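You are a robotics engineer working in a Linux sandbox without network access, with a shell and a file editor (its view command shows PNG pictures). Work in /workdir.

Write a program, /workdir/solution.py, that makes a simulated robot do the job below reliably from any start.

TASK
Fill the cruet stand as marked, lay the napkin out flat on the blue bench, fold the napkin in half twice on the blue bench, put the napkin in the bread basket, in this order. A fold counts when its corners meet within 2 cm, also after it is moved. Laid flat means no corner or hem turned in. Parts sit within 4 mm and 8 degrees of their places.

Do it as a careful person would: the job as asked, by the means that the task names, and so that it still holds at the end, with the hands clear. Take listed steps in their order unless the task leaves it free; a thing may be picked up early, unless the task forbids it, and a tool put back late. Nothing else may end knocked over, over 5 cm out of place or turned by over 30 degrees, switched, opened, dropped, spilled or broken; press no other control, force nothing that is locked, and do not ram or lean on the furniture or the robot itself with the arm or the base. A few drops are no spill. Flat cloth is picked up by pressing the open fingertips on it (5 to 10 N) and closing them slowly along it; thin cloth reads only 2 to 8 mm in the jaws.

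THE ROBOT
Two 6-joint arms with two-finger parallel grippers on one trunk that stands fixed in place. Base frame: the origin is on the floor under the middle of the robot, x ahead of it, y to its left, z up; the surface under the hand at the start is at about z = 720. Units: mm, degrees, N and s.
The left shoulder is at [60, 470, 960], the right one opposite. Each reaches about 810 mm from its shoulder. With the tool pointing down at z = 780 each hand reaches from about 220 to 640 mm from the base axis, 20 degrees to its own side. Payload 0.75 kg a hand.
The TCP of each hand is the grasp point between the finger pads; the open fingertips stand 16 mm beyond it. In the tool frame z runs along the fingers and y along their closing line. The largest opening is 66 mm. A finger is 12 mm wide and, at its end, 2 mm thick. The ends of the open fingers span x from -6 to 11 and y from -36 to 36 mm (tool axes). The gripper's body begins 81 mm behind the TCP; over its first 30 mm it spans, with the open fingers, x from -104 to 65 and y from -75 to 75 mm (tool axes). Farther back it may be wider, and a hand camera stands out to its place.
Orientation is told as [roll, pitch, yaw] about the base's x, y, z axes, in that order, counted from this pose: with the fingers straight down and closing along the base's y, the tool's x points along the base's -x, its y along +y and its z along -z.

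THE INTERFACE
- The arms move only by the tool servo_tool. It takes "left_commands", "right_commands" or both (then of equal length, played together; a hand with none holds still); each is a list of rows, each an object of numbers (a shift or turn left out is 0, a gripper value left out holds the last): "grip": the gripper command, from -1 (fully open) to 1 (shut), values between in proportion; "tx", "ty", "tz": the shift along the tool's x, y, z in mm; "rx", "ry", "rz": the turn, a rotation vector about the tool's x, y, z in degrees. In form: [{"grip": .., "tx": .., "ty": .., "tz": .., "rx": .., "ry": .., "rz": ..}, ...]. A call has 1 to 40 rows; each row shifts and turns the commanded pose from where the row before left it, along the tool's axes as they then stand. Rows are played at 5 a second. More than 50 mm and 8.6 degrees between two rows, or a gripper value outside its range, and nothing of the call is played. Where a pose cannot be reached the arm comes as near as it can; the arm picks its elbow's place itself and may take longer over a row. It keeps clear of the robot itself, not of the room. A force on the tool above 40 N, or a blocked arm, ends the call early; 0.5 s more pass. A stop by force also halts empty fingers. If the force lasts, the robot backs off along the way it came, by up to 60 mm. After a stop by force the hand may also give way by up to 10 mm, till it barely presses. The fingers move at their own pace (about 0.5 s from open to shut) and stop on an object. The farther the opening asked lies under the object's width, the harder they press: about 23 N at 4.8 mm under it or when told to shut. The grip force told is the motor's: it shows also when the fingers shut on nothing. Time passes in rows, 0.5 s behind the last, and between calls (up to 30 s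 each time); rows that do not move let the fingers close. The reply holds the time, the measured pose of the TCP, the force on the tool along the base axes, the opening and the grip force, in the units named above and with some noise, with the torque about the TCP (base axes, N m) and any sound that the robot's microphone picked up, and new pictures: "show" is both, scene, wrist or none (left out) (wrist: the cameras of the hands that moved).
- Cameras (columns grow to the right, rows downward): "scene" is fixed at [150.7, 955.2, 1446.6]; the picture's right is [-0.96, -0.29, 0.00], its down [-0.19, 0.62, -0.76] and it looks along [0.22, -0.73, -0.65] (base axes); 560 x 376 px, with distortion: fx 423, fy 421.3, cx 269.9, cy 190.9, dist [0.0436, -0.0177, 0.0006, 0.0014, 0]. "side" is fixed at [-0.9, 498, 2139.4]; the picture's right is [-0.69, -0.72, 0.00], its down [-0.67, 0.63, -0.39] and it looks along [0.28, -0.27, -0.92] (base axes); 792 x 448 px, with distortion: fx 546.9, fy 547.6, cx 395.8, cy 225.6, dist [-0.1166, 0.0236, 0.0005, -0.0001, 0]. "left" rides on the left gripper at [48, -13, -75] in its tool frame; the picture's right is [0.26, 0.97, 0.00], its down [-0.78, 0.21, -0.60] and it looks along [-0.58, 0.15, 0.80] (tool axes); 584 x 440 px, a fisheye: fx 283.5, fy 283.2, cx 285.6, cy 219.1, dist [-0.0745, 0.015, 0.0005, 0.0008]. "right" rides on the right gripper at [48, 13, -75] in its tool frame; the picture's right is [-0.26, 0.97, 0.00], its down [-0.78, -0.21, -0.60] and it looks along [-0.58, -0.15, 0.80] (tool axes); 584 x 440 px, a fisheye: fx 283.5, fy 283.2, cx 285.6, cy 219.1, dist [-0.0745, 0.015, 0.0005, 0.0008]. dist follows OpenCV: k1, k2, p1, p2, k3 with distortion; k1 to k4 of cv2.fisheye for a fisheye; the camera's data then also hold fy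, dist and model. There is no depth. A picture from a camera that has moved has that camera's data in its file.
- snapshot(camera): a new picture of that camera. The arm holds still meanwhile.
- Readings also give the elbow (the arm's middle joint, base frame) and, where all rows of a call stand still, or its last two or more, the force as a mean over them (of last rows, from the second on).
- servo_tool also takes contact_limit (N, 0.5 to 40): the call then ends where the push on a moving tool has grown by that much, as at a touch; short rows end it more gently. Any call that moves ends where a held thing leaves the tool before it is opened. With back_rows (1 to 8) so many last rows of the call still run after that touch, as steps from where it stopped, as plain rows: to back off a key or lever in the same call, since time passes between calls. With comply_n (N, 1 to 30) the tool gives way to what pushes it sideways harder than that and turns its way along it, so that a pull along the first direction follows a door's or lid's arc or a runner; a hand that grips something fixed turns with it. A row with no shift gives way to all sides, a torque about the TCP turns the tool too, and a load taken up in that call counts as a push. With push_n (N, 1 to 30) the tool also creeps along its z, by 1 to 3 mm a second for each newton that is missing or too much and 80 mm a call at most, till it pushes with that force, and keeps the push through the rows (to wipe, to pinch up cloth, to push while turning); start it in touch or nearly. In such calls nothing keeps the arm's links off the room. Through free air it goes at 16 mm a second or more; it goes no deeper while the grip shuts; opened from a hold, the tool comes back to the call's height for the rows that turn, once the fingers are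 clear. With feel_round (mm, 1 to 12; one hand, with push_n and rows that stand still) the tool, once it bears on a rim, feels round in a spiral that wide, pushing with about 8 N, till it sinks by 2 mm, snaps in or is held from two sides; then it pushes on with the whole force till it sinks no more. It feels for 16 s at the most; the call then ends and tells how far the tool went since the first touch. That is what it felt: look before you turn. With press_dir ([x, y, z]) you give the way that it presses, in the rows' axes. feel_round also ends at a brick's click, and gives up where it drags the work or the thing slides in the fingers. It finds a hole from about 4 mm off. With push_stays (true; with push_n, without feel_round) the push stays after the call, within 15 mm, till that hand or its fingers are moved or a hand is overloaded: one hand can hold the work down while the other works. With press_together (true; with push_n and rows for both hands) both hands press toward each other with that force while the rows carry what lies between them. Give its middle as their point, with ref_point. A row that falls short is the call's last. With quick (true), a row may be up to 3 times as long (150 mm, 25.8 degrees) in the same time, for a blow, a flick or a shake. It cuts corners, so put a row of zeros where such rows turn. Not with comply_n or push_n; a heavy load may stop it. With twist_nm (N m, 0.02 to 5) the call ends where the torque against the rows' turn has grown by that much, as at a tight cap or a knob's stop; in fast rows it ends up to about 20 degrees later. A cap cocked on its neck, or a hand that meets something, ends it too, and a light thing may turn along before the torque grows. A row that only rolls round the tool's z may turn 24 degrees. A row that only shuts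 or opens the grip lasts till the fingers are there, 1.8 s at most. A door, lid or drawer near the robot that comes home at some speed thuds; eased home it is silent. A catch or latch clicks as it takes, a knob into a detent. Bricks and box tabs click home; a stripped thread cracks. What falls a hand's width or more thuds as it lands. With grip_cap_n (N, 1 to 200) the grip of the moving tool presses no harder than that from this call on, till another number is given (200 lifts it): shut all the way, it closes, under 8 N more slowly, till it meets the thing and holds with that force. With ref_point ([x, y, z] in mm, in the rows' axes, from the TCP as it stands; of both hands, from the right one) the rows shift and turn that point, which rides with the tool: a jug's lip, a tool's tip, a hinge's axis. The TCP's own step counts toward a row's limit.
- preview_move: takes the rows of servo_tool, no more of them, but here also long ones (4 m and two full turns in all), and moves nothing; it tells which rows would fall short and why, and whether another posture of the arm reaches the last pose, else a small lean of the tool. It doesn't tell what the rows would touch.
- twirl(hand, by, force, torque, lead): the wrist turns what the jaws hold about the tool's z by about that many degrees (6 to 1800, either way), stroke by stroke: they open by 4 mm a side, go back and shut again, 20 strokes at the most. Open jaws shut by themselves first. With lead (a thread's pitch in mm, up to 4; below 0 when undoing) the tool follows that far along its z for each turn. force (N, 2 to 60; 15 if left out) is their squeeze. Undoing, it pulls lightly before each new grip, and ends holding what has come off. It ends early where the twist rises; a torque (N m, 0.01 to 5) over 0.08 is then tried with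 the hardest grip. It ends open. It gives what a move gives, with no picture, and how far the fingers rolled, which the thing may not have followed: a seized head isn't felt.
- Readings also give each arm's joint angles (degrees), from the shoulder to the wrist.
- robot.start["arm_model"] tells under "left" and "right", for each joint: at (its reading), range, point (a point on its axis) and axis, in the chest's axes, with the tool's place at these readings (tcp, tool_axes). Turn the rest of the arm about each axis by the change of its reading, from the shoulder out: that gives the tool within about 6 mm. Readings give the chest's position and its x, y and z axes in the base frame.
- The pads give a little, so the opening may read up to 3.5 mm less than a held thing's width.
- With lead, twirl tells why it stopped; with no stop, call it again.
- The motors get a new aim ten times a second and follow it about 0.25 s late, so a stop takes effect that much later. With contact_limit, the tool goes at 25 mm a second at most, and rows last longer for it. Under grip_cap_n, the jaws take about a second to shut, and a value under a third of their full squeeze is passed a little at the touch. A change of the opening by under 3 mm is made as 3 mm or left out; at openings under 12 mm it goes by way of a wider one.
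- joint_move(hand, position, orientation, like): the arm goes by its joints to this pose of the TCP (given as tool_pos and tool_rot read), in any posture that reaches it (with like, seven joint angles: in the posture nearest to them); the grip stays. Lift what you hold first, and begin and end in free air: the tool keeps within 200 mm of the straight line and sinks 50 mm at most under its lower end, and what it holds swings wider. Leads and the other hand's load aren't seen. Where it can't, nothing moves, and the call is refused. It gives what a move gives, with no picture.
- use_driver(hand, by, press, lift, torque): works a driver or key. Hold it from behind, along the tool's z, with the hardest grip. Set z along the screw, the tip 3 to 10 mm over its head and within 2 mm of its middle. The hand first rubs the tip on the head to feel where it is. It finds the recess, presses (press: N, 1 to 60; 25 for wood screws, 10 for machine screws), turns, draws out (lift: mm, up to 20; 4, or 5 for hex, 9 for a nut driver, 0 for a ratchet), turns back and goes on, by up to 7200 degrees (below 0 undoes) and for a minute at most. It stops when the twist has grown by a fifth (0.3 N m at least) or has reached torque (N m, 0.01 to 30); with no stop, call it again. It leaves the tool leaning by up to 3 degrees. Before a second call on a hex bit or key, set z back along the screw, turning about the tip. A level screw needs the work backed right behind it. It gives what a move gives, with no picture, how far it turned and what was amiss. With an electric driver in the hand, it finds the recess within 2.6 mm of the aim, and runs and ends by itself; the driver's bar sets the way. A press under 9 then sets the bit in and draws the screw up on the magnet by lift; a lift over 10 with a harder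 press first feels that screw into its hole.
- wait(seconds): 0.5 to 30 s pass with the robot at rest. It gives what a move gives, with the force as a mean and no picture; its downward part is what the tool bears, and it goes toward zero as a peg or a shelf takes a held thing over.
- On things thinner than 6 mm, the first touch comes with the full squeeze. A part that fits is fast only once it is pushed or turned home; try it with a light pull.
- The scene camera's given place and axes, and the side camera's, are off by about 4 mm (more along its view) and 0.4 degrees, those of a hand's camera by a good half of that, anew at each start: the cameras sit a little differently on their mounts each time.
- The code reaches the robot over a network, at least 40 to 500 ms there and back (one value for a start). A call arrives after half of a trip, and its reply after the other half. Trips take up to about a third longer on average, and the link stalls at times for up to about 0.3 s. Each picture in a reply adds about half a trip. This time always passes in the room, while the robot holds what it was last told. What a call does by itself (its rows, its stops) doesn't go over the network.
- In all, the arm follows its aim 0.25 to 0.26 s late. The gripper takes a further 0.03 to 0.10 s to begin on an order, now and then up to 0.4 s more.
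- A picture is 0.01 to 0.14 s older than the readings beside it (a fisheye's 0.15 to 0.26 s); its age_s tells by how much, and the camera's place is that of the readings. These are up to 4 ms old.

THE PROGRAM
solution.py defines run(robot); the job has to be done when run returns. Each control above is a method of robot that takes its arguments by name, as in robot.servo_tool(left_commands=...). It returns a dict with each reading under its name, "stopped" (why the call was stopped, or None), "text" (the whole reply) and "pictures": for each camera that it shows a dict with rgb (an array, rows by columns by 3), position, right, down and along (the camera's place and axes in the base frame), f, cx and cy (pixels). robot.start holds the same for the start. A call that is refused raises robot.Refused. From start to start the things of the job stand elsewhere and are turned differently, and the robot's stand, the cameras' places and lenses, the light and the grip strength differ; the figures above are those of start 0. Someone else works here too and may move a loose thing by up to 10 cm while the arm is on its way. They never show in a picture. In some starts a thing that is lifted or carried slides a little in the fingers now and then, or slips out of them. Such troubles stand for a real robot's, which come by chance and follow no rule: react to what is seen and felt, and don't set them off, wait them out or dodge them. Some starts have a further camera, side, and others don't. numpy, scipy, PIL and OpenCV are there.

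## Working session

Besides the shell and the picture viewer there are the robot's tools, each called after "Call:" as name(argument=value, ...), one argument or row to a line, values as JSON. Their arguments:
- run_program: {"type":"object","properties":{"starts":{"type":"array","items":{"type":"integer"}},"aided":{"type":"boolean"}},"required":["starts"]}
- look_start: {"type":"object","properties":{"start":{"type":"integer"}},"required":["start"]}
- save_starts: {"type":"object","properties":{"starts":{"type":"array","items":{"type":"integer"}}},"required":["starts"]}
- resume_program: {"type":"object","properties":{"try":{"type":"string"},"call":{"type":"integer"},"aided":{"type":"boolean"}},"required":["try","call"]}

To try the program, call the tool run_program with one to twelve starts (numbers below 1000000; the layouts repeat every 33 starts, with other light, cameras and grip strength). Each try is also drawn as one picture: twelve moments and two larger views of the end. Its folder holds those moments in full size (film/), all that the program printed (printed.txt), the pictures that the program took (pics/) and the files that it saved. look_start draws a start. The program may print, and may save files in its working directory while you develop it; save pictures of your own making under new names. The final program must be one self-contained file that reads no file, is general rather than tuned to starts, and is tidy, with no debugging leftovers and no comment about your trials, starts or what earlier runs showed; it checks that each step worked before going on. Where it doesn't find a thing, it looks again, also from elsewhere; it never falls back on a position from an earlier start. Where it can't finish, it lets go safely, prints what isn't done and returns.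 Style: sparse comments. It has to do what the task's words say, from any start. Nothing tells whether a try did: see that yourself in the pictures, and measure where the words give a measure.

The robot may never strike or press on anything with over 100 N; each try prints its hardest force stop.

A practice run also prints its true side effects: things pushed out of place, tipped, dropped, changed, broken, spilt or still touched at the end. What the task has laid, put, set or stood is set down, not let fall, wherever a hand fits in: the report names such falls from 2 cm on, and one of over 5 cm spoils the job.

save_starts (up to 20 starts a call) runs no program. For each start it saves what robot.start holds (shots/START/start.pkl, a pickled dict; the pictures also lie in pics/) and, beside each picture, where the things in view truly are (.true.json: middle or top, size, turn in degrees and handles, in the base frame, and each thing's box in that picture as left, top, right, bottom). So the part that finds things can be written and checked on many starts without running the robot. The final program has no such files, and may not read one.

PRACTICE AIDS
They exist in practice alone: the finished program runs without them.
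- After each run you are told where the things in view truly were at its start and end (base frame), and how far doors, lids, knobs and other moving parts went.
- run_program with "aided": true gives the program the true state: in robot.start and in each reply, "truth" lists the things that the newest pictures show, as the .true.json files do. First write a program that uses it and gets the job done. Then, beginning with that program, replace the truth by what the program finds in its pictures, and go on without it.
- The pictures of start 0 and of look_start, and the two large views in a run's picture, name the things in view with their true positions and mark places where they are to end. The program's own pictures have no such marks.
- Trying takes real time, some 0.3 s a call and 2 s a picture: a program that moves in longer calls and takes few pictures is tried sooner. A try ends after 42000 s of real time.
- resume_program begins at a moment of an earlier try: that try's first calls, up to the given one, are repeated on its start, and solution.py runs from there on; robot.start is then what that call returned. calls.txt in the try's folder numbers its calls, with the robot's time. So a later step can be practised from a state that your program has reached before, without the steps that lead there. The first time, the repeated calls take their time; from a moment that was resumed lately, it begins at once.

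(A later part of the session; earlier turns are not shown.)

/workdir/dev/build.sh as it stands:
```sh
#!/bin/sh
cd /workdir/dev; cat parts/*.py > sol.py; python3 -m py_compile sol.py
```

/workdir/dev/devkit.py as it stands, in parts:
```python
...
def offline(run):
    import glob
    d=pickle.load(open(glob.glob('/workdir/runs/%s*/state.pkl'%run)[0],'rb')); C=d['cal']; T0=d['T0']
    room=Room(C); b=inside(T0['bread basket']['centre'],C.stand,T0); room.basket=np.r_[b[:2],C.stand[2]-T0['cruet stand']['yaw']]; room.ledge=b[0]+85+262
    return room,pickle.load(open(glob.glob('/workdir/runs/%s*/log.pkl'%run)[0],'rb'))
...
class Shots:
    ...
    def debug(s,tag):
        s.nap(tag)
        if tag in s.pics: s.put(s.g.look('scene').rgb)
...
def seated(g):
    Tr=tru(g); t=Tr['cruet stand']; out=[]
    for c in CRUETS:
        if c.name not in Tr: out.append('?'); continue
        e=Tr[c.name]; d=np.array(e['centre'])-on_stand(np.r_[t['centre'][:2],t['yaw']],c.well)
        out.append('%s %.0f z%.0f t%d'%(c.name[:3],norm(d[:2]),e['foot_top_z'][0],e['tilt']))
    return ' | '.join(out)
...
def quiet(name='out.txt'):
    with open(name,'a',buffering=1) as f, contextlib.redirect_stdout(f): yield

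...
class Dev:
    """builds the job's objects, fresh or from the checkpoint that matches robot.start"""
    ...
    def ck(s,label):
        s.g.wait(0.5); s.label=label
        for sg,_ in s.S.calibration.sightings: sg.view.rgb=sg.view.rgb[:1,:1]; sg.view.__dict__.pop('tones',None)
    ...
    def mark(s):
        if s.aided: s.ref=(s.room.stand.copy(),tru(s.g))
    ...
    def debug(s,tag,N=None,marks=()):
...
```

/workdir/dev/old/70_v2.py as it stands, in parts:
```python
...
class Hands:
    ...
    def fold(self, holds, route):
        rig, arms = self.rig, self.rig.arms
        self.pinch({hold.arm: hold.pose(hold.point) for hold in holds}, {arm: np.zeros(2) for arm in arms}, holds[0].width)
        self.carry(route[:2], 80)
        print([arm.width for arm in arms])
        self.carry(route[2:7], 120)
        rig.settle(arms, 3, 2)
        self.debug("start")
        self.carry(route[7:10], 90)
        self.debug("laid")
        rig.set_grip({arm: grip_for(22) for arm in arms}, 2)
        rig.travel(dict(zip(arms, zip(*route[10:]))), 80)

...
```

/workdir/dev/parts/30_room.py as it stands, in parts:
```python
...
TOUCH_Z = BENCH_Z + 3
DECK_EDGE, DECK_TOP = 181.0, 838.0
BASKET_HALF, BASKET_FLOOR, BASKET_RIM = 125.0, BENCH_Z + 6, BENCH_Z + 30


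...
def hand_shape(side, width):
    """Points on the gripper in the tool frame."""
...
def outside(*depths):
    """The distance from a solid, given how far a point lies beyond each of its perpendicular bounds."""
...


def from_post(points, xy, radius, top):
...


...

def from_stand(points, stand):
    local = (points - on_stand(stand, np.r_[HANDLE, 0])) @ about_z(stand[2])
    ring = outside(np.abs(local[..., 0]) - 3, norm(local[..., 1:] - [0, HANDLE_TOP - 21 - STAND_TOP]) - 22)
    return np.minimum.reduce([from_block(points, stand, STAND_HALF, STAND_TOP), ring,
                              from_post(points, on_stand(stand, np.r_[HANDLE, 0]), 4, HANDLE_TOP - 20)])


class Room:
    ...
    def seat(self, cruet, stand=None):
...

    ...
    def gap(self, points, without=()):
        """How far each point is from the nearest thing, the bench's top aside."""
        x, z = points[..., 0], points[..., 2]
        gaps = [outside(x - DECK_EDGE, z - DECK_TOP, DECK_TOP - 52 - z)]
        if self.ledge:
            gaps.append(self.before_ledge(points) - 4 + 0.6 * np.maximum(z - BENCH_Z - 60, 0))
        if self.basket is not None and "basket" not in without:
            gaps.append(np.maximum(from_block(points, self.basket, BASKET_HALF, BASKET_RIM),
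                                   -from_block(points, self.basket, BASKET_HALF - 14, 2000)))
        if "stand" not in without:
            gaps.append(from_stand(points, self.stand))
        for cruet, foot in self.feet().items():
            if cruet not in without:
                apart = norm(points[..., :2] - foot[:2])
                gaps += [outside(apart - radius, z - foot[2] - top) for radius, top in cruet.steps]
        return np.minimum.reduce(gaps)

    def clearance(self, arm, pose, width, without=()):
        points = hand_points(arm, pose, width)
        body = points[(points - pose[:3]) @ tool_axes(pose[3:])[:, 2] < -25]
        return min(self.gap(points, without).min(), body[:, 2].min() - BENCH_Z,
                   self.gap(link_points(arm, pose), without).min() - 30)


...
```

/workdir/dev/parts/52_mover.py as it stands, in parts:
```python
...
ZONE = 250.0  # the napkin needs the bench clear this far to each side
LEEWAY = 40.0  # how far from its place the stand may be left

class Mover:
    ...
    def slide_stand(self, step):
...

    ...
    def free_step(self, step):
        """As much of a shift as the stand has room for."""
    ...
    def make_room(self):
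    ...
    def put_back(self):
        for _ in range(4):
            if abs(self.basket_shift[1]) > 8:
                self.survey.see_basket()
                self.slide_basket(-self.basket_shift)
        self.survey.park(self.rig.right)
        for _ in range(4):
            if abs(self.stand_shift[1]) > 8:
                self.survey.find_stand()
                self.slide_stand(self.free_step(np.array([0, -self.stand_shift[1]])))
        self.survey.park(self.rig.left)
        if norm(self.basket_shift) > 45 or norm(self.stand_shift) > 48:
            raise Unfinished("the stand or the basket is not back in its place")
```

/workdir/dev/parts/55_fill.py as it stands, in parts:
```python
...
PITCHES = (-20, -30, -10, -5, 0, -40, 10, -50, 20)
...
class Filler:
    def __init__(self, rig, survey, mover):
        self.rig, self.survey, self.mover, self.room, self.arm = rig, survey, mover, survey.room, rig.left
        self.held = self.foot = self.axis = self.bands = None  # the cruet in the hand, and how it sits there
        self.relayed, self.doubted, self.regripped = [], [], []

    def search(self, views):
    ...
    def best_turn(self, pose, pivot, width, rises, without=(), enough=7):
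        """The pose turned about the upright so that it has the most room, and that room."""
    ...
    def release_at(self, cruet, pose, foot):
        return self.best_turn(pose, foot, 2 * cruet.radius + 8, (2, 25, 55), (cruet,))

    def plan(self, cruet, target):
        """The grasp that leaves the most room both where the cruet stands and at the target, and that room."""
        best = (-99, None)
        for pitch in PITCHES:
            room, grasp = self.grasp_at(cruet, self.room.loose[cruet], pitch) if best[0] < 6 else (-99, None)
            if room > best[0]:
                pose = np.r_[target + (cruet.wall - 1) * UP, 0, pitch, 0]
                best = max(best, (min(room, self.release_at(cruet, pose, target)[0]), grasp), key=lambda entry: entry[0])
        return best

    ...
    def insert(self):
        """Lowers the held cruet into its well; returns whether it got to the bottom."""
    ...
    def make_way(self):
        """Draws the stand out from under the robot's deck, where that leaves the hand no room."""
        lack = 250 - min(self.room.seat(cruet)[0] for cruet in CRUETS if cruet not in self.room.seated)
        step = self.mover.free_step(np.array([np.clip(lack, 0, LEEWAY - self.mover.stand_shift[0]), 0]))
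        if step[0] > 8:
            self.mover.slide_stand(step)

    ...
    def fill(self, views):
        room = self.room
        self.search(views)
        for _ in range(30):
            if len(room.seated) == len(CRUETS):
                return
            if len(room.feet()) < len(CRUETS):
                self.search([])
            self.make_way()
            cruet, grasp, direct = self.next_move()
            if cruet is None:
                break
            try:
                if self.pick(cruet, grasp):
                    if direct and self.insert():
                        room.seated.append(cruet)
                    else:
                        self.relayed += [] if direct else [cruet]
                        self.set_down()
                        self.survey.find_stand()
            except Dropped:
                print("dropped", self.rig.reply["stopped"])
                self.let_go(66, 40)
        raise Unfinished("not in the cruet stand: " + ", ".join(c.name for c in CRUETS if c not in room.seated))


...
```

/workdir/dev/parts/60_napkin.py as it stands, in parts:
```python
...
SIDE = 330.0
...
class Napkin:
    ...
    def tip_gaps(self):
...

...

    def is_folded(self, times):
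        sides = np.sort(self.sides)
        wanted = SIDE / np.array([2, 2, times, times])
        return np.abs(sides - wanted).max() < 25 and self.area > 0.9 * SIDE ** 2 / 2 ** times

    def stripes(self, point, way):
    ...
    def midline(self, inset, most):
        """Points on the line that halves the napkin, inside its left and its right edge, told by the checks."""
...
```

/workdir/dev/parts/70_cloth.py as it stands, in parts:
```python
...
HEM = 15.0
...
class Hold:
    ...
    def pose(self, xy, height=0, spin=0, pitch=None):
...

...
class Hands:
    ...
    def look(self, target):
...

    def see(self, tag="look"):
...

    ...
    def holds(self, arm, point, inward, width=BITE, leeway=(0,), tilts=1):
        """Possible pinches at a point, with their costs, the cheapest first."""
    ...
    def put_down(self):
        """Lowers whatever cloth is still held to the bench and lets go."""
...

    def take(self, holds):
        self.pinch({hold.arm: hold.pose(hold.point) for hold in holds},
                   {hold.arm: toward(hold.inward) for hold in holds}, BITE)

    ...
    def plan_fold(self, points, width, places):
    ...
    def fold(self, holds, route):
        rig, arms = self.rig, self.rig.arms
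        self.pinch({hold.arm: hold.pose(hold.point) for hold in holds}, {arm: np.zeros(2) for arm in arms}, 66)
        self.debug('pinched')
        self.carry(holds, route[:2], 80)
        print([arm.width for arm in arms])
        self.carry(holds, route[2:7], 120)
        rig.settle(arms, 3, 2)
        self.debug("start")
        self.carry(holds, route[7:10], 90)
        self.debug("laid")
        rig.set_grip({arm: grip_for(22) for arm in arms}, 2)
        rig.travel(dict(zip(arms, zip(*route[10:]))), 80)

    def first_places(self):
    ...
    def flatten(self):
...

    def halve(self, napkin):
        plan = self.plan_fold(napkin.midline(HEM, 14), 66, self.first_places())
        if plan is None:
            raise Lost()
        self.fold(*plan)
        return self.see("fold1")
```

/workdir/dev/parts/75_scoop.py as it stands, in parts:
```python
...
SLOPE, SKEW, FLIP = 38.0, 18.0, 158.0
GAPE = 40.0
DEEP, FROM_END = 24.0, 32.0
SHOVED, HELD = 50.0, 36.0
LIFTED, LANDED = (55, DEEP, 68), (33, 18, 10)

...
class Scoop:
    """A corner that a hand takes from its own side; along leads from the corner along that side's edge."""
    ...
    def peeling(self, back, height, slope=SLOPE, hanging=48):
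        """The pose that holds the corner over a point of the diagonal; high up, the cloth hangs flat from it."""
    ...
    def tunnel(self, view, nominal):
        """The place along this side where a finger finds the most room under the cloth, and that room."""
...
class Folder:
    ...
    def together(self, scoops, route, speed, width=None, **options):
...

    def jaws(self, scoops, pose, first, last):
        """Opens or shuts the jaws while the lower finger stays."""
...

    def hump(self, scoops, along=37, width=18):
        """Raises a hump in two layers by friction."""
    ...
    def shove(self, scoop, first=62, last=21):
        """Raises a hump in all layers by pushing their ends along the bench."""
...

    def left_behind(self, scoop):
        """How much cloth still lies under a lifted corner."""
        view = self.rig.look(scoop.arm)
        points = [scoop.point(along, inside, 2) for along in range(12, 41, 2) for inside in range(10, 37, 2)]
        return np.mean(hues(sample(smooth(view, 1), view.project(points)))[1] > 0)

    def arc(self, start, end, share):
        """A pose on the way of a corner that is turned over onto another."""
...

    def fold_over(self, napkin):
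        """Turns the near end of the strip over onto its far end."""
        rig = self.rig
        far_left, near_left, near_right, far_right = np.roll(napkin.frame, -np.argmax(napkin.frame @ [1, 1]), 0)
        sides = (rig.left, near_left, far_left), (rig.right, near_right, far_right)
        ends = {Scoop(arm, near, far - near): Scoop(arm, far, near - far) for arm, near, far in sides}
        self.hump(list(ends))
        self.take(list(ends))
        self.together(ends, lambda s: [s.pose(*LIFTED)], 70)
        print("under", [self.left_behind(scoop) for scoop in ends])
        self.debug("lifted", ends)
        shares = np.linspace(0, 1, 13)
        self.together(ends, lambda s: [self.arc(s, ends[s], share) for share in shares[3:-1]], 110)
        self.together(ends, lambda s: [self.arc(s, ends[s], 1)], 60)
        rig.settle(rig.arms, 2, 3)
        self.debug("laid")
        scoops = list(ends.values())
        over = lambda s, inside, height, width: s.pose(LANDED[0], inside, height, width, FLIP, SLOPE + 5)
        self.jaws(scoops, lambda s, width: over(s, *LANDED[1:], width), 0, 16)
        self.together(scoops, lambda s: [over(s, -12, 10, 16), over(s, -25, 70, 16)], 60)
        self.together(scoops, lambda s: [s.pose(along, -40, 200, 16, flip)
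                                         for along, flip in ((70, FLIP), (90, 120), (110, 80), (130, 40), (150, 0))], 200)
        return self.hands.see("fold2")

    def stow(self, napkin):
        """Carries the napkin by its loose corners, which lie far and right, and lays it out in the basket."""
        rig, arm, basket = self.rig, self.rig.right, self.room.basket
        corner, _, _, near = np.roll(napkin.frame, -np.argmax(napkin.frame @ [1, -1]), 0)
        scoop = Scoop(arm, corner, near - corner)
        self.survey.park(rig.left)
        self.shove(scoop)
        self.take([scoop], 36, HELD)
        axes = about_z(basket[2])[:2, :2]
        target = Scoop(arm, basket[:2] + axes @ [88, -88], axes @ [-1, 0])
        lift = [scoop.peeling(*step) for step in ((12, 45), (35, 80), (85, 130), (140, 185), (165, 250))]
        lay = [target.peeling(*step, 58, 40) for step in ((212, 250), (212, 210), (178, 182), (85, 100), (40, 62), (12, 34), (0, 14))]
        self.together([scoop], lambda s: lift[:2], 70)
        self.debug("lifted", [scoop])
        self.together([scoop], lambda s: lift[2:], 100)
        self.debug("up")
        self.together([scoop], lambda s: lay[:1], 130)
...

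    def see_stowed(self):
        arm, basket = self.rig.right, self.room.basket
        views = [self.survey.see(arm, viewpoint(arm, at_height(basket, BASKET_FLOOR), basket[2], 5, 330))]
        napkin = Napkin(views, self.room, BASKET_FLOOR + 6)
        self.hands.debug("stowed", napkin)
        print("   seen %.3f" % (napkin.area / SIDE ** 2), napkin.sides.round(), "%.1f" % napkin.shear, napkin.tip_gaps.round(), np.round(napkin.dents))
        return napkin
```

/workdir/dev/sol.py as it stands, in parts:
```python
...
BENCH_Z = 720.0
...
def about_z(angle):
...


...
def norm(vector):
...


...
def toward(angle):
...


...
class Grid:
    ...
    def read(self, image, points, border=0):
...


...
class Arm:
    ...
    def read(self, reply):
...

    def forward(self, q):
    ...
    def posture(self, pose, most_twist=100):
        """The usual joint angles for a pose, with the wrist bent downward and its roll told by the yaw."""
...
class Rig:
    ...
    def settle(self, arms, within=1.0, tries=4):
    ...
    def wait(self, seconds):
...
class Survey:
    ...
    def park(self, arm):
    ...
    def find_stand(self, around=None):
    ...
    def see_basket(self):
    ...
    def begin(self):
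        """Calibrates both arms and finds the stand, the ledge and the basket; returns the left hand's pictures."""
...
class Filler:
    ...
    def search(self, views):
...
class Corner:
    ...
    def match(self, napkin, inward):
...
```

```bash
cd /workdir/dev; grep -l "^dropped" ../runs/*/out.txt ../runs/*/printed.txt 2>/dev/null; python3 - <<'E'
def sub(p,*pairs):
    s=open(p).read()
    for a,b in pairs:
        assert s.count(a)==1,(p,a,s.count(a)); s=s.replace(a,b)
    open(p,'w').write(s)
sub('parts/30_room.py',
("DECK_EDGE, DECK_TOP = 181.0, 838.0\n","DECK_EDGE, DECK_TOP = 181.0, 838.0\nPEDESTAL_RADIUS, PEDESTAL_TOP = 105.0, 920.0\n"),
("def from_stand(points, stand):",'''def from_deck(points):
    return outside(points[..., 0] - DECK_EDGE, points[..., 2] - DECK_TOP, DECK_TOP - 52 - points[..., 2])


def from_stand(points, stand):'''),
('''        x, z = points[..., 0], points[..., 2]
        gaps = [outside(x - DECK_EDGE, z - DECK_TOP, DECK_TOP - 52 - z)]
''','''        z, gaps = points[..., 2], [from_deck(points)]
'''),
('''        return min(self.gap(points, without).min(), body[:, 2].min() - BENCH_Z,
''','''        position, axes = arm.forward(arm.posture(pose)[0])
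        told = hand_shape(arm.side, int(width)) @ axes.T + position  # the robot guards itself by its readings
        return min(self.gap(points, without).min(), body[:, 2].min() - BENCH_Z, from_deck(told).min() + 4,
                   from_post(told, arm.shoulder, PEDESTAL_RADIUS, PEDESTAL_TOP).min() - 2,
'''))
sub('parts/52_mover.py',
("LEEWAY = 40.0  # how far from its place the stand may be left","LEEWAY = 34.0  # how far from its place the stand may be left"),
('''            if abs(self.stand_shift[1]) > 8:
                self.survey.find_stand()
                self.slide_stand(self.free_step(np.array([0, -self.stand_shift[1]])))
''','''            excess = self.stand_shift - [np.clip(self.stand_shift[0], -LEEWAY, LEEWAY), 0]
            if norm(excess) > 8:
                self.survey.find_stand()
                self.slide_stand(self.free_step(-excess))
'''))
sub('parts/55_fill.py',
("        self.relayed, self.doubted, self.regripped = [], [], []\n","        self.relayed, self.doubted, self.regripped, self.failed = [], [], [], []\n"),
('''        return self.best_turn(pose, foot, 2 * cruet.radius + 8, (2, 25, 55), (cruet,))
''','''        return self.best_turn(pose, foot, 2 * cruet.radius + 8, (2, 25, 55), (cruet,), 7 + 6 * self.failed.count(cruet))
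'''),
("        for pitch in PITCHES:\n","        for pitch in np.roll(PITCHES, -self.failed.count(cruet)):\n"),
('''        lack = 250 - min(self.room.seat(cruet)[0] for cruet in CRUETS if cruet not in self.room.seated)
        step = self.mover.free_step(np.array([np.clip(lack, 0, LEEWAY - self.mover.stand_shift[0]), 0]))
''','''        lack = max(min(270 + 10 * self.failed.count(cruet), 300) - self.room.seat(cruet)[0]
                   for cruet in CRUETS if cruet not in self.room.seated)
        step = self.mover.free_step(np.array([max(lack, 0), 0]))
'''),
('''                        self.relayed += [] if direct else [cruet]
''','''                        (self.failed if direct else self.relayed).append(cruet)
'''))
s=open('parts/75_scoop.py').read()
a=s.index("    def take(self"); b=s.index("    def left_behind")
s=s[:a]+'''    def take(self, scoops, nominal=46, grasp=FROM_END):
        """Slides the lower finger through a hump and clamps the layers; returns the corners that show no hump."""
        rig, arms = self.rig, [scoop.arm for scoop in scoops]
        self.together(scoops, lambda s: [s.pose(nominal, -5, 65, 0, -45, 46), s.pose(nominal, -14, 20, GAPE),
                                         s.pose(nominal, -14, 5, GAPE)], 120)
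        rig.settle(arms, 1.5, 3)
        self.together(scoops, lambda s: [s.pose(nominal, -14, -4, GAPE)], 20, pressing=True)
        floor = {scoop: scoop.height() for scoop in scoops}
        self.debug("before%d" % nominal, scoops)  # dev
        found = {scoop: scoop.tunnel(rig.look(scoop.arm), nominal) for scoop in scoops}
        print("tunnels", np.array(list(found.values())))
        flat = [scoop for scoop, (place, room) in found.items() if room < 2.5 or abs(place - nominal) > 24]
        if flat:
            self.together(scoops, lambda s: [s.pose(nominal, -18, 20, GAPE), s.pose(nominal, -20, 70, 0, -45, 46)], 120)
            return flat
        self.together(scoops, lambda s: [s.pose(found[s][0] + 2, -14, floor[s] + 3, GAPE)], 30, pressing=True)
        for back, inside, height in ((0, -12, 1), (1, -6, 0.5), (2, 0, 0.5), (3, 6, 0.5), (4, 13, 2), (6, DEEP, 6)):
            self.together(scoops, lambda s: [s.pose(found[s][0] + 2 - back, inside, floor[s] + height, GAPE)], 40, pressing=True)
        self.together(scoops, lambda s: [s.pose(grasp, DEEP, 16, GAPE)], 50)
        rig.settle(arms, 2, 2)
        self.jaws(scoops, lambda s, width: s.pose(grasp, DEEP, 16, width), GAPE, 0)
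        print("clamp", np.array(list(floor.values())), [arm.width for arm in arms])
        self.debug("clamped")  # dev
        return []

    def give_back(self, scoops, grasp):
        """Lays lifted corners down where they were."""
        self.together(scoops, lambda s: [s.pose(grasp + 4, DEEP, 22), s.pose(grasp - 6, DEEP, 9)], 60)
        self.jaws(scoops, lambda s, width: s.pose(grasp - 6, DEEP, 9, width), 0, 20)
        self.together(scoops, lambda s: [s.pose(grasp - 6, -14, 9, 20), s.pose(grasp, -25, 70, 20)], 60)

    def withdraw(self, scoops, flip=0):
        self.together(scoops, lambda s: [s.pose(along, -40, 200, 16, flip * share) for along, share
                                         in zip(range(70, 151, 20), np.linspace(1, 0, 5))], 200)

'''+s[b:]
a=s.index("    def fold_over(self"); b=s.index("    def see_stowed")
s=s[:a]+'''    def fold_over(self, napkin):
        """Turns the near end of the strip over onto its far end; tells whether it got hold of both layers."""
        rig = self.rig
        far_left, near_left, near_right, far_right = napkin.upright
        sides = (rig.left, near_left, far_left), (rig.right, near_right, far_right)
        ends = {Scoop(arm, near, far - near): Scoop(arm, far, near - far) for arm, near, far in sides}
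        self.hump(list(ends))
        if self.take(list(ends)):
            self.withdraw(ends)
            return False
        self.together(ends, lambda s: [s.pose(*LIFTED)], 70)
        under = [self.left_behind(scoop) for scoop in ends]
        print("under", under)
        self.debug("lifted", ends)  # dev
        if max(under) > 0.5 or min(arm.width for arm in rig.arms) < 0.6:
            self.give_back(ends, FROM_END)
            self.withdraw(ends)
            return False
        shares = np.linspace(0, 1, 13)
        self.together(ends, lambda s: [self.arc(s, ends[s], share) for share in shares[3:-1]], 110)
        self.together(ends, lambda s: [self.arc(s, ends[s], 1)], 60)
        rig.settle(rig.arms, 2, 3)
        self.debug("laid")  # dev
        scoops = list(ends.values())
        over = lambda s, inside, height, width: s.pose(LANDED[0], inside, height, width, FLIP, SLOPE + 5)
        self.jaws(scoops, lambda s, width: over(s, *LANDED[1:], width), 0, 16)
        self.together(scoops, lambda s: [over(s, -12, 10, 16), over(s, -25, 70, 16)], 60)
        self.withdraw(scoops, FLIP)
        return True

    def stow(self, napkin):
        """Carries the napkin by its loose corners, which lie far and right, and lays it out in the basket."""
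        rig, arm, basket = self.rig, self.rig.right, self.room.basket
        _, _, near, corner = napkin.upright
        scoop = Scoop(arm, corner, near - corner)
        self.survey.park(rig.left)
        self.shove(scoop)
        if self.take([scoop], 36, HELD):
            return False
        lift = [scoop.peeling(*step) for step in ((12, 45), (35, 80), (85, 130), (140, 185), (165, 250))]
        self.together([scoop], lambda s: lift[:2], 70)
        print("under", self.left_behind(scoop), arm.width)
        self.debug("lifted", [scoop])  # dev
        self.together([scoop], lambda s: lift[2:], 100)
        self.debug("up")  # dev
        target = Scoop(arm, basket[:2] + about_z(basket[2])[:2, :2] @ [94, -82], toward(basket[2] + 180 + 10))
        lay = [target.peeling(*step, 58, 40) for step in ((212, 250), (212, 210), (178, 182), (85, 100), (40, 62), (12, 34), (0, 14))]
        self.together([scoop], lambda s: lay[:1], 130)
        rig.wait(1)
        self.debug("over")  # dev
        self.together([scoop], lambda s: lay[1:4], 80)
        self.debug("half")  # dev
        self.together([scoop], lambda s: lay[4:], 60)
        self.debug("laid")  # dev
        at = lambda inside, height, width: target.pose(HELD, inside, height, width, slope=58)
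        self.jaws([scoop], lambda s, width: at(DEEP, 14, width), 0, 14)
        self.together([scoop], lambda s: [at(4, 22, 14), at(-10, 50, 14), at(-10, 110, 14)], 50)
        return True

'''+s[b:]
s=s.replace("LANDED = (55, DEEP, 68), (33, 18, 10)","LANDED = (55, DEEP, 68), (33, 15, 10)")
s=s.replace('napkin.sides.round(), "%.1f" % napkin.shear, napkin.tip_gaps','napkin.sides.round(), napkin.tip_gaps')
open('parts/75_scoop.py','w').write(s)
sub('parts/70_cloth.py',
("    def halve(self, napkin):\n        plan = self.plan_fold(napkin.midline(HEM, 14), 66, self.first_places())","    def halve(self, napkin, width=66):\n        plan = self.plan_fold(napkin.midline(HEM, 14), width, self.first_places())"),
("{arm: np.zeros(2) for arm in arms}, 66)","{arm: np.zeros(2) for arm in arms}, holds[0].width)"))
sub('parts/60_napkin.py',
('''    def is_folded(self, times):
        sides = np.sort(self.sides)
        wanted = SIDE / np.array([2, 2, times, times])
        return np.abs(sides - wanted).max() < 25 and self.area > 0.9 * SIDE ** 2 / 2 ** times
''','''    def is_strip(self):
        """Whether it lies folded once, lengthwise away from the robot, with no layer standing out."""
        left, near, right, far = norm(np.roll(self.upright, -1, 0) - self.upright)
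        return (self.area > 0.47 * SIDE ** 2 and min(left, right) > SIDE - 14 and right - left < 9 and max(near, far) < 173
                and self.tip_gaps.max() < 10 and max(self.dents) < 8)

    def is_square(self):
        return (self.area > 0.225 * SIDE ** 2 and self.sides.max() < 178 and self.tip_gaps.max() < 12
                and max(self.dents) < 10)
'''))
E
sh build.sh
cat > ../solution.py <<'E'
import sys; sys.path.insert(0,'/workdir/dev')
from devkit import *
import traceback
def run(robot):
    D=Dev(robot); g,S,M,F,H,K=D.g,D.S,D.M,D.F,D.H,D.K; D.zooms=True
    with quiet():
      try:
        if D.label=='start':
            V=S.begin(); D.mark(); F.fill(V); D.ck('filled'); print('SEATED',seated(g))
            S.park(g.left); S.see_basket(); S.park(g.right); S.find_stand(); M.make_room(); D.mark(); D.ck('room')
        t0=g.reply['time_s']; k=int(os.getcwd()[-1])
        for rnd in range(4):
            if g.reply['time_s']>t0+900: break
            try:
                N=H.flatten(); w=(66,56)[(rnd+k)%2]; print('WIDTH',w); N=H.halve(N,w)
                if not N.is_strip(): continue
                for _ in range(3):
                    if K.fold_over(N): break
                    N=H.see('fold1')
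                else: continue
                N=H.see('fold2')
                if rnd<2 or not N.is_square(): continue
                S.park(g.left); S.see_basket()
                for _ in range(3):
                    if K.stow(N): break
                    N=H.see('fold2')
                K.see_stowed(); break
            except Lost: H.put_down()
      except Exception: traceback.print_exc(file=sys.stdout)
E
```

```text
../runs/056_start1/out.txt
../runs/056_start5/out.txt
../runs/057_start10/out.txt
```

Call:
run_program(
  starts=[2,10,11,14,16,17],
  aided=true,
)

```text
start 2: the program ran to its end; ended at 1863 s after 1572 calls; force stops 0; side effects: none; picture: runs/090_start2/film.png
truly, at the start (base frame, mm): cruet stand middle [279.0, 424.0, 798.0], turned -88.0 degrees; oil flask middle [493.0, 441.0, 783.0], turned 48.0 degrees; vinegar flask middle [571.0, 541.0, 783.0], turned -44.0 degrees; salt shaker middle [413.0, 607.0, 752.0], turned -17.0 degrees; pepper shaker middle [629.0, 200.0, 752.0], turned -75.0 degrees; toothpick pot middle [655.0, 442.0, 753.0], turned -65.0 degrees; napkin middle [372.0, 159.0, 741.0], its own corners [[322.0, 189.0, 721.0], [347.0, 66.0, 722.0], [412.0, 224.0, 750.0], [400.0, 275.0, 721.0]], 19% lying open; blue bench top [440.0, 110.0, 720.0], turned -90.0 degrees; bread basket top [355.0, -210.0, 726.0], turned -90.0 degrees; bread basket middle [355.0, -210.0, 735.0], turned -90.0 degrees
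truly, at the end (base frame, mm): cruet stand middle [310.0, 421.0, 798.0], turned -87.0 degrees; oil flask middle [337.0, 466.0, 791.0], turned 21.0 degrees; vinegar flask middle [341.0, 379.0, 791.0], turned 2.0 degrees; salt shaker middle [413.0, 607.0, 752.0], turned -17.0 degrees; pepper shaker middle [629.0, 200.0, 752.0], turned -75.0 degrees; toothpick pot middle [533.0, 478.0, 737.0], turned -94.0 degrees; napkin middle [372.0, 159.0, 741.0], its own corners [[322.0, 189.0, 721.0], [347.0, 66.0, 722.0], [412.0, 224.0, 750.0], [400.0, 275.0, 721.0]], 19% lying open; blue bench top [440.0, 110.0, 720.0], turned -90.0 degrees; bread basket top [355.0, -210.0, 726.0], turned -90.0 degrees; leaflet middle [827.0, 169.0, 903.0], turned -89.0 degrees

start 10: the program ran to its end; ended at 2199 s after 1260 calls; force stops 0; side effects: cs basket was pushed out of place; picture: runs/090_start10/film.png
truly, at the start (base frame, mm): cruet stand middle [307.0, 409.0, 798.0], turned -68.0 degrees; oil flask middle [453.0, 324.0, 783.0], turned -81.0 degrees; vinegar flask middle [499.0, 441.0, 783.0], turned -100.0 degrees; salt shaker middle [389.0, 551.0, 752.0], turned -159.0 degrees; pepper shaker middle [645.0, 436.0, 752.0], turned 19.0 degrees; toothpick pot middle [522.0, 370.0, 753.0], turned 11.0 degrees; napkin middle [316.0, 155.0, 739.0], its own corners [[247.0, 160.0, 726.0], [321.0, 50.0, 723.0], [373.0, 229.0, 736.0], [283.0, 252.0, 722.0]], 24% lying open; blue bench top [440.0, 160.0, 720.0], turned -90.0 degrees; bread basket top [355.0, -160.0, 726.0], turned -90.0 degrees; bread basket middle [355.0, -160.0, 735.0], turned -90.0 degrees
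truly, at the end (base frame, mm): cruet stand middle [318.0, 410.0, 798.0], turned -69.0 degrees; oil flask middle [328.0, 460.0, 791.0], turned -103.0 degrees; vinegar flask middle [359.0, 378.0, 791.0], turned -48.0 degrees; salt shaker middle [264.0, 450.0, 760.0], turned -108.0 degrees; pepper shaker middle [304.0, 345.0, 760.0], turned 36.0 degrees; toothpick pot middle [284.0, 397.0, 761.0], turned 46.0 degrees; napkin middle [412.0, -1.0, 722.0], its own corners [[251.0, 168.0, 721.0], [546.0, 144.0, 721.0], [584.0, -164.0, 723.0], [255.0, -163.0, 731.0]], 94% lying open; blue bench top [440.0, 160.0, 720.0], turned -90.0 degrees; bread basket top [357.0, -375.0, 726.0], turned -90.0 degrees; bread basket middle [357.0, -375.0, 735.0], turned -90.0 degrees

start 11: the program ran to its end; ended at 2287 s after 1326 calls; force stops 1, the hardest at 45 N; side effects: cs basket was pushed out of place; picture: runs/090_start11/film.png
truly, at the start (base frame, mm): cruet stand middle [263.0, 393.0, 798.0], turned -91.0 degrees; oil flask middle [389.0, 411.0, 783.0], turned 142.0 degrees; vinegar flask middle [496.0, 272.0, 783.0], turned 36.0 degrees; salt shaker middle [637.0, 253.0, 752.0], turned 88.0 degrees; pepper shaker middle [538.0, 450.0, 752.0], turned 63.0 degrees; toothpick pot middle [360.0, 226.0, 753.0], turned -112.0 degrees; napkin middle [397.0, 38.0, 740.0], its own corners [[338.0, 40.0, 727.0], [442.0, -43.0, 723.0], [403.0, 93.0, 762.0], [340.0, 157.0, 721.0]], 19% lying open; blue bench top [440.0, 60.0, 720.0], turned -90.0 degrees; bread basket top [355.0, -260.0, 726.0], turned -90.0 degrees; bread basket middle [355.0, -260.0, 735.0], turned -90.0 degrees
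truly, at the end (base frame, mm): cruet stand middle [296.0, 394.0, 798.0], turned -92.0 degrees; oil flask middle [324.0, 437.0, 791.0], turned -176.0 degrees; vinegar flask middle [322.0, 351.0, 791.0], turned 106.0 degrees; salt shaker middle [261.0, 452.0, 760.0], turned 34.0 degrees; pepper shaker middle [257.0, 340.0, 760.0], turned 93.0 degrees; toothpick pot middle [260.0, 397.0, 761.0], turned -24.0 degrees; napkin middle [396.0, 2.0, 722.0], its own corners [[563.0, 166.0, 721.0], [234.0, 172.0, 722.0], [228.0, -158.0, 723.0], [548.0, -156.0, 730.0]], 98% lying open; blue bench top [440.0, 60.0, 720.0], turned -90.0 degrees; bread basket middle [360.0, -373.0, 735.0], turned -90.0 degrees

start 14: the program ran to its end; ended at 1863 s after 1327 calls; force stops 0; side effects: cs basket was pushed out of place; picture: runs/090_start14/film.png
truly, at the start (base frame, mm): cruet stand middle [334.0, 421.0, 798.0], turned -93.0 degrees; oil flask middle [416.0, 555.0, 783.0], turned -82.0 degrees; vinegar flask middle [515.0, 450.0, 783.0], turned 69.0 degrees; salt shaker middle [597.0, 511.0, 752.0], turned 148.0 degrees; pepper shaker middle [446.0, 322.0, 752.0], turned 109.0 degrees; toothpick pot middle [557.0, 364.0, 753.0], turned 107.0 degrees; napkin middle [479.0, 94.0, 743.0], its own corners [[420.0, 120.0, 723.0], [486.0, 29.0, 725.0], [539.0, -27.0, 726.0], [495.0, 234.0, 721.0]], 24% lying open; bread basket top [405.0, -210.0, 726.0], turned -90.0 degrees; bread basket middle [405.0, -210.0, 735.0], turned -90.0 degrees
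truly, at the end (base frame, mm): cruet stand middle [311.0, 481.0, 798.0], turned -93.0 degrees; oil flask middle [341.0, 523.0, 791.0], turned -115.0 degrees; vinegar flask middle [336.0, 437.0, 791.0], turned 124.0 degrees; salt shaker middle [279.0, 540.0, 760.0], turned 71.0 degrees; pepper shaker middle [272.0, 428.0, 760.0], turned -120.0 degrees; toothpick pot middle [275.0, 483.0, 761.0], turned 72.0 degrees; napkin middle [415.0, 41.0, 727.0], its own corners [[453.0, -146.0, 722.0], [546.0, 111.0, 725.0], [229.0, 137.0, 725.0], [376.0, 112.0, 736.0]], 49% lying open; blue bench top [490.0, 110.0, 720.0], turned -90.0 degrees; bread basket top [406.0, -376.0, 726.0], turned -91.0 degrees; bread basket middle [406.0, -376.0, 735.0], turned -91.0 degrees

start 16: the program ran to its end; ended at 535 s after 387 calls; force stops 0; side effects: cs basket was pushed out of place; picture: runs/090_start16/film.png
truly, at the start (base frame, mm): cruet stand middle [264.0, 351.0, 798.0], turned -110.0 degrees; oil flask middle [492.0, 315.0, 783.0], turned 57.0 degrees; vinegar flask middle [550.0, 220.0, 783.0], turned -1.0 degrees; salt shaker middle [497.0, 452.0, 752.0], turned 175.0 degrees; pepper shaker middle [315.0, 209.0, 752.0], turned -6.0 degrees; toothpick pot middle [401.0, 461.0, 753.0], turned 143.0 degrees; napkin middle [379.0, -39.0, 740.0], its own corners [[318.0, -31.0, 721.0], [432.0, -109.0, 721.0], [448.0, 11.0, 721.0], [306.0, 67.0, 721.0]], 20% lying open; blue bench top [390.0, 10.0, 720.0], turned -90.0 degrees; bread basket top [305.0, -310.0, 726.0], turned -90.0 degrees; bread basket middle [305.0, -310.0, 735.0], turned -90.0 degrees
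truly, at the end (base frame, mm): cruet stand middle [345.0, 355.0, 798.0], turned -111.0 degrees; oil flask middle [387.0, 386.0, 791.0], turned 8.0 degrees; vinegar flask middle [356.0, 306.0, 791.0], turned 52.0 degrees; salt shaker middle [331.0, 422.0, 760.0], turned 134.0 degrees; pepper shaker middle [293.0, 316.0, 760.0], turned 112.0 degrees; toothpick pot middle [311.0, 368.0, 761.0], turned 113.0 degrees; napkin middle [379.0, -39.0, 740.0], its own corners [[318.0, -31.0, 721.0], [432.0, -109.0, 721.0], [448.0, 11.0, 721.0], [306.0, 67.0, 721.0]], 20% lying open; blue bench top [390.0, 10.0, 720.0], turned -90.0 degrees; bread basket top [305.0, -376.0, 726.0], turned -89.0 degrees; bread basket middle [305.0, -376.0, 735.0], turned -89.0 degrees

start 17: the program ran to its end; ended at 1127 s after 610 calls; force stops 0; side effects: none; picture: runs/090_start17/film.png
truly, at the start (base frame, mm): cruet stand middle [279.0, 288.0, 798.0], turned -88.0 degrees; oil flask middle [612.0, 304.0, 783.0], turned -64.0 degrees; vinegar flask middle [606.0, 193.0, 783.0], turned 100.0 degrees; salt shaker middle [554.0, 53.0, 752.0], turned 47.0 degrees; pepper shaker middle [416.0, 221.0, 752.0], turned -60.0 degrees; toothpick pot middle [427.0, 343.0, 753.0], turned -135.0 degrees; napkin middle [313.0, -20.0, 739.0], its own corners [[252.0, -13.0, 739.0], [315.0, -109.0, 722.0], [324.0, 37.0, 755.0], [282.0, 104.0, 721.0]], 21% lying open; blue bench top [440.0, -40.0, 720.0], turned -90.0 degrees; bread basket top [355.0, -360.0, 726.0], turned -90.0 degrees; bread basket middle [355.0, -360.0, 735.0], turned -90.0 degrees
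truly, at the end (base frame, mm): cruet stand middle [303.0, 338.0, 798.0], turned -88.0 degrees; oil flask middle [330.0, 383.0, 791.0], turned -114.0 degrees; vinegar flask middle [332.0, 296.0, 791.0], turned 177.0 degrees; salt shaker middle [265.0, 393.0, 760.0], turned 15.0 degrees; pepper shaker middle [269.0, 281.0, 760.0], turned 86.0 degrees; toothpick pot middle [266.0, 337.0, 761.0], turned -27.0 degrees; napkin middle [515.0, -101.0, 730.0], its own corners [[521.0, -191.0, 752.0], [526.0, -40.0, 736.0], [395.0, 63.0, 726.0], [551.0, -62.0, 726.0]], 38% lying open; blue bench top [440.0, -40.0, 720.0], turned -90.0 degrees; bread basket top [355.0, -360.0, 726.0], turned -90.0 degrees; leaflet middle [819.0, 0.0, 903.0], turned -90.0 degrees; bread basket middle [355.0, -360.0, 735.0], turned -90.0 degrees
```

```bash
cd /workdir; for s in 2 10 11 14 16 17; do echo "== $s"; grep -E "SEATED|^dropped" runs/090_start$s/out.txt; tail -4 runs/090_start$s/out.txt | cut -c1-200; done; grep -B12 -A3 -m1 "^dropped" runs/090_start2/out.txt | cut -c1-200;  for r in 056_start1 056_start5 057_start10; do echo $r; grep -B3 -A2 -m1 "^dropped" runs/$r/out.txt | cut -c1-200; done
```

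```text
== 2
    V=S.begin(); D.mark(); F.fill(V); D.ck('filled'); print('SEATED',seated(g))
                           ~~~~~~^^^
  File "/workdir/dev/sol.py", line 1530, in fill
    raise Unfinished("not in the cruet stand: " + ", ".join(c.name for c in CRUETS if c not in room.seated))
sol.Unfinished: not in the cruet stand: toothpick pot, salt shaker, pepper shaker
== 10
dropped stopped in row 4 (left hand): the held thing left the tool; the commanded pose is now the measured one
SEATED oil 1 z728 t0 | vin 2 z728 t0 | too 0 z728 t0 | sal 1 z728 t0 | pep 0 z728 t0
    N=H.flatten(); w=(66,56)[(rnd+k)%2]; print('WIDTH',w); N=H.halve(N,w)
  File "/workdir/dev/sol.py", line 2184, in flatten
    raise Unfinished("the napkin could not be laid flat")
sol.Unfinished: the napkin could not be laid flat
== 11
SEATED oil 2 z728 t0 | vin 1 z728 t0 | too 2 z728 t0 | sal 1 z728 t0 | pep 1 z728 t0
    N=H.flatten(); w=(66,56)[(rnd+k)%2]; print('WIDTH',w); N=H.halve(N,w)
  File "/workdir/dev/sol.py", line 2184, in flatten
    raise Unfinished("the napkin could not be laid flat")
sol.Unfinished: the napkin could not be laid flat
== 14
SEATED oil 1 z728 t0 | vin 1 z728 t0 | too 0 z728 t0 | sal 2 z728 t0 | pep 1 z728 t0
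    N=H.flatten(); w=(66,56)[(rnd+k)%2]; print('WIDTH',w); N=H.halve(N,w)
  File "/workdir/dev/sol.py", line 2184, in flatten
    raise Unfinished("the napkin could not be laid flat")
sol.Unfinished: the napkin could not be laid flat
== 16
SEATED oil 1 z728 t0 | vin 1 z728 t0 | too 0 z728 t0 | sal 2 z728 t0 | pep 2 z728 t0
                           ^^^^^^^^^^^^^^^^^^^^^^^^^^^^^^^^^^^^^^^^^^^^^^^^^^^^^^^^^^^^^^^^^^^^^^^^^^^^^^^^^^^^
  File "/workdir/dev/sol.py", line 366, in travel
    raise Unfinished("an arm was stopped on its way: " + stopped)
sol.Unfinished: an arm was stopped on its way: out of reach
== 17
SEATED oil 1 z728 t0 | vin 1 z728 t0 | too 2 z728 t0 | sal 2 z728 t0 | pep 2 z728 t0
    ~~~~~~~~~~^^^^^^^^^^^^^^^^^^^^^^^^^^^^^^^^^^^^^^^^^^^^^^^^^^^^^^^^^^^^^^^^^^^^^^^^^^
  File "/workdir/dev/sol.py", line 366, in travel
    raise Unfinished("an arm was stopped on its way: " + stopped)
sol.Unfinished: an arm was stopped on its way: out of reach
056_start1
width 48.6 [-1.1 -0.9  0.4 -0.2 -0.1 -0.2]
held 0.9 [-1.6  1.   0.6]
place 7.6 [324.  264.6 790.7   0.  -20.   52.1]
dropped stopped in row 5 (left hand): the held thing left the tool; the commanded pose is now the measured one
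plan vinegar flask 8.5 [537.  400.2 782.    0.  -20.   -8.3]
check vinegar flask [-0.2 -0.5  0. ]
056_start5
width 31.4 [-0.  -0.7 -1.3  0.1  0.1 -0.1]
held 0.42 [ 1.3 -1.  -0.5]
place 12.9 [302.7 162.9 775.7   0.  -20.  -21.7]
dropped stopped in row 4 (left hand): the held thing left the tool; the commanded pose is now the measured one
plan toothpick pot 9.0 [459.2 345.2 769.    0.  -20.  -37.4]
check pepper shaker [-0.1 -1.   0. ]
057_start10
width 32.8 [-1.6  0.1 -0.7 -0.4  0.1 -0.1]
held -0.4044774695642048
place 5.3 [251.9 445.8 782.2   0.  -20.   42.9]
dropped stopped in row 5 (left hand): the held thing left the tool; the commanded pose is now the measured one
```

```bash
cd /workdir/dev; cat > g12.py <<'E'
"""g12.py RUN..: one line a start: the cloth's history"""
import sys,glob,re; sys.path.insert(0,'/workdir/dev')
from devkit import *
for d in sorted(sum([glob.glob('/workdir/runs/%s*'%r) for r in sys.argv[1:]],[])):
    if not os.path.exists(d+'/out.txt'): continue
    out=[]; oc=None; L=open(d+'/out.txt').read().split('\n')
    for i,l in enumerate(L):
        m=re.match(r' *\d+ pic(\d+) (\w+) (\[\[.*\]\]) ([\d.]+)(.*)',l)
        if m:
            oc=np.array(eval(m[3])); op=float(m[4])
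            if m[2]=='look':
                s='%s:%d'%(m[1],100*op); b=re.search(r'\[(\d+), (\d+), (\d+), (\d+)\]$',L[i+1])
                if op>.85 and b and max(map(int,b.groups()))>=25: s+='b%d'%max(map(int,b.groups()))
            else: s='\n   %s %s %s %s\n  '%(m[1],m[2],m[5].split('gaps')[-1],re.sub(r'\.? +',' ',L[i+1][8:]).replace('.]',']').rsplit('[',1)[0] if m[2]!='stowed' else L[i+1][8:])
            out.append(s)
        elif l.startswith('spread'): out.append('S+' if re.search(r'\] 1 \[',l) else 'S-')
        elif l.startswith('trail'): out.append('T')
        elif l.startswith('smooth'): out.append('m'+'+-'[l[7]=='-'])
        elif l.startswith('lost'): out.append('LOST')
        elif l.startswith('STOP'): out.append('STOP')
        elif l.startswith('WIDTH'): out.append('w'+l[6:])
        elif l.startswith(('under','tunnels')): out.append(re.sub(r'\s+',' ',re.sub(r'np.float64\((\d\.\d)\d*\)',r'\1',l+(L[i+1] if L[i+1].startswith(' [') else ''))))
        elif l.startswith(('sol.Unf','Unf')) or 'Error' in l: out.append(l[:90])
    if out: print('==',d.split('/')[-1],' '.join(out))
E
python3 g12.py 090
```

```text
== 090_start10 STOP 0:24 T 1:24 S- 2:73 S+ 3:96b46 S- 4:93b48 S+ 5:95b43 S- 6:95b47 S+ 7:96b39 S- 8:95b48 S+ 9:96b40 S- STOP STOP LOST 10:21 T 11:40 S+ 12:72 S- 13:87b40 S+ 14:94b31 S- 15:92b50 S+ 16:92b49 S- 17:96b51 S+ 18:96b45 S- 19:97b50 S- STOP STOP LOST 20:21 T 21:34 S- 22:35 S+ 23:41 S- 24:50 S+ 25:49 S+ 26:54 S+ 27:92b44 S- 28:94b43 S- 29:95b50 S- sol.Unfinished: the napkin could not be laid flat
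== 090_start11 0:19 T 1:35 S- 2:76 S+ 3:96 m+ 4:97 m- 5:99 m+ 6:98 S- 7:96 m+ 8:98b29 S+ 9:98 m+ 10:98 m- 11:99 w56 
   12 fold1  [2, 22] 0.497 [332 170 325 160] [7 7 4 1] [7 7] 
   tunnels [[43. 10.] [42. 5.]] under [0.0, 0.0] 
   17 fold2  [13, 15, 4, 16, 21, 21] 0.252 [162 175 162 165] [3 5 1 4] [3 3] 
   18:26 T 19:32 S+ STOP STOP 20:53 S+ 21:90b47 S+ LOST 22:63 S- 23:90b72 S+ 24:88b37 S- 25:94b29 S+ 26:95b27 S- 27:93b60 S+ 28:93b40 S- 29:94b29 S+ 30:93b30 S- 31:95b34 S+ 32:94b31 S- 33:97b28 S+ 34:92b41 S- 35:95b27 S+ 36:96 m+ 37:96 m- 38:97 m+ 39:98 S- 40:98 m+ 41:98 m- 42:98 m+ 43:98 S+ 44:97 m+ 45:98 m- 46:97 m+ 47:97 S- sol.Unfinished: the napkin could not be laid flat
== 090_start14 0:24 T 1:47 S+ 2:74 S- 3:96b34 S- 4:95b34 S- 5:96b36 S- 6:96b34 S+ 7:96b28 S- 8:99b28 S+ 9:97 w66 
   10 fold1  [6, 11] 0.491 [335 149 341 170] [10 6 11 5] [7 4] 
   11:48 S- 12:50 S- 13:57 S- 14:93 m+ 15:96 m- 16:97 m+ 17:96 S- 18:96 m+ 19:96 m- 20:97 m+ 21:97 S- 22:93b28 S+ 23:95b26 S- 24:95 m+ 25:96 m- 26:97 m+ 27:97 S- 28:97b30 S+ 29:97b27 S- 30:96b26 S+ 31:97 m+ 32:97 m- 33:98 m+ 34:97 S- 35:95 m+ 36:97 m- 37:98 m+ 38:99 S+ 39:95b39 S- 40:97b26 S- LOST sol.Unfinished: the napkin could not be laid flat
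== 090_start16 STOP STOP sol.Unfinished: an arm was stopped on its way: out of reach
== 090_start17 0:21 T 1:44 S- 2:57 S+ 3:93b52 S+ 4:99b51 S+ 5:97b51 S- 6:89b60 S+ 7:94b48 S- 8:95b50 S- 9:93b51 S+ STOP STOP LOST 10:17 T STOP LOST STOP STOP sol.Unfinished: an arm was stopped on its way: out of reach
== 090_start2 sol.Unfinished: not in the cruet stand: toothpick pot, salt shaker, pepper shaker
```

```bash
cd /workdir; ls -l --time-style=full-iso runs/089_start2/printed.txt runs/090_start*/solution.py runs/090_start*/printed.txt | awk '{print $6,$7,$9}'; ls -l --time-style=full-iso runs/090_start11/ck_* | awk '{print $7,$9}' | sort | sed -n '1p;2p;10p;20p;40p'; df -h /workdir | tail -1; nproc
```

```text
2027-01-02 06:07:43.522423860 runs/089_start2/printed.txt
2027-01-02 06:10:50.623067548 runs/090_start10/printed.txt
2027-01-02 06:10:50.266105049 runs/090_start10/solution.py
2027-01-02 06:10:51.593273320 runs/090_start11/printed.txt
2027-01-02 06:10:51.248836401 runs/090_start11/solution.py
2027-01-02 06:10:51.317342127 runs/090_start14/printed.txt
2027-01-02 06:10:50.907343961 runs/090_start14/solution.py
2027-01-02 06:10:52.056554244 runs/090_start16/printed.txt
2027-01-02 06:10:51.729412952 runs/090_start16/solution.py
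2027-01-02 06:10:51.885358333 runs/090_start17/printed.txt
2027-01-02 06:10:51.539391914 runs/090_start17/solution.py
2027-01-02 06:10:48.848343654 runs/090_start2/printed.txt
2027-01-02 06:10:48.429308119 runs/090_start2/solution.py
06:16:47.063653243 runs/090_start11/ck_390.4_filled.pkl
06:17:22.004568496 runs/090_start11/ck_433.1_room.pkl
06:30:49.932598025 runs/090_start11/ck_716.3_look.7.pkl
06:47:30.918718480 runs/090_start11/ck_1139.2_look.21.pkl
07:26:47.268418761 runs/090_start11/ck_2078.9_look.41.pkl
/dev/vda        252G  5.8G   76G   8% /
2
```

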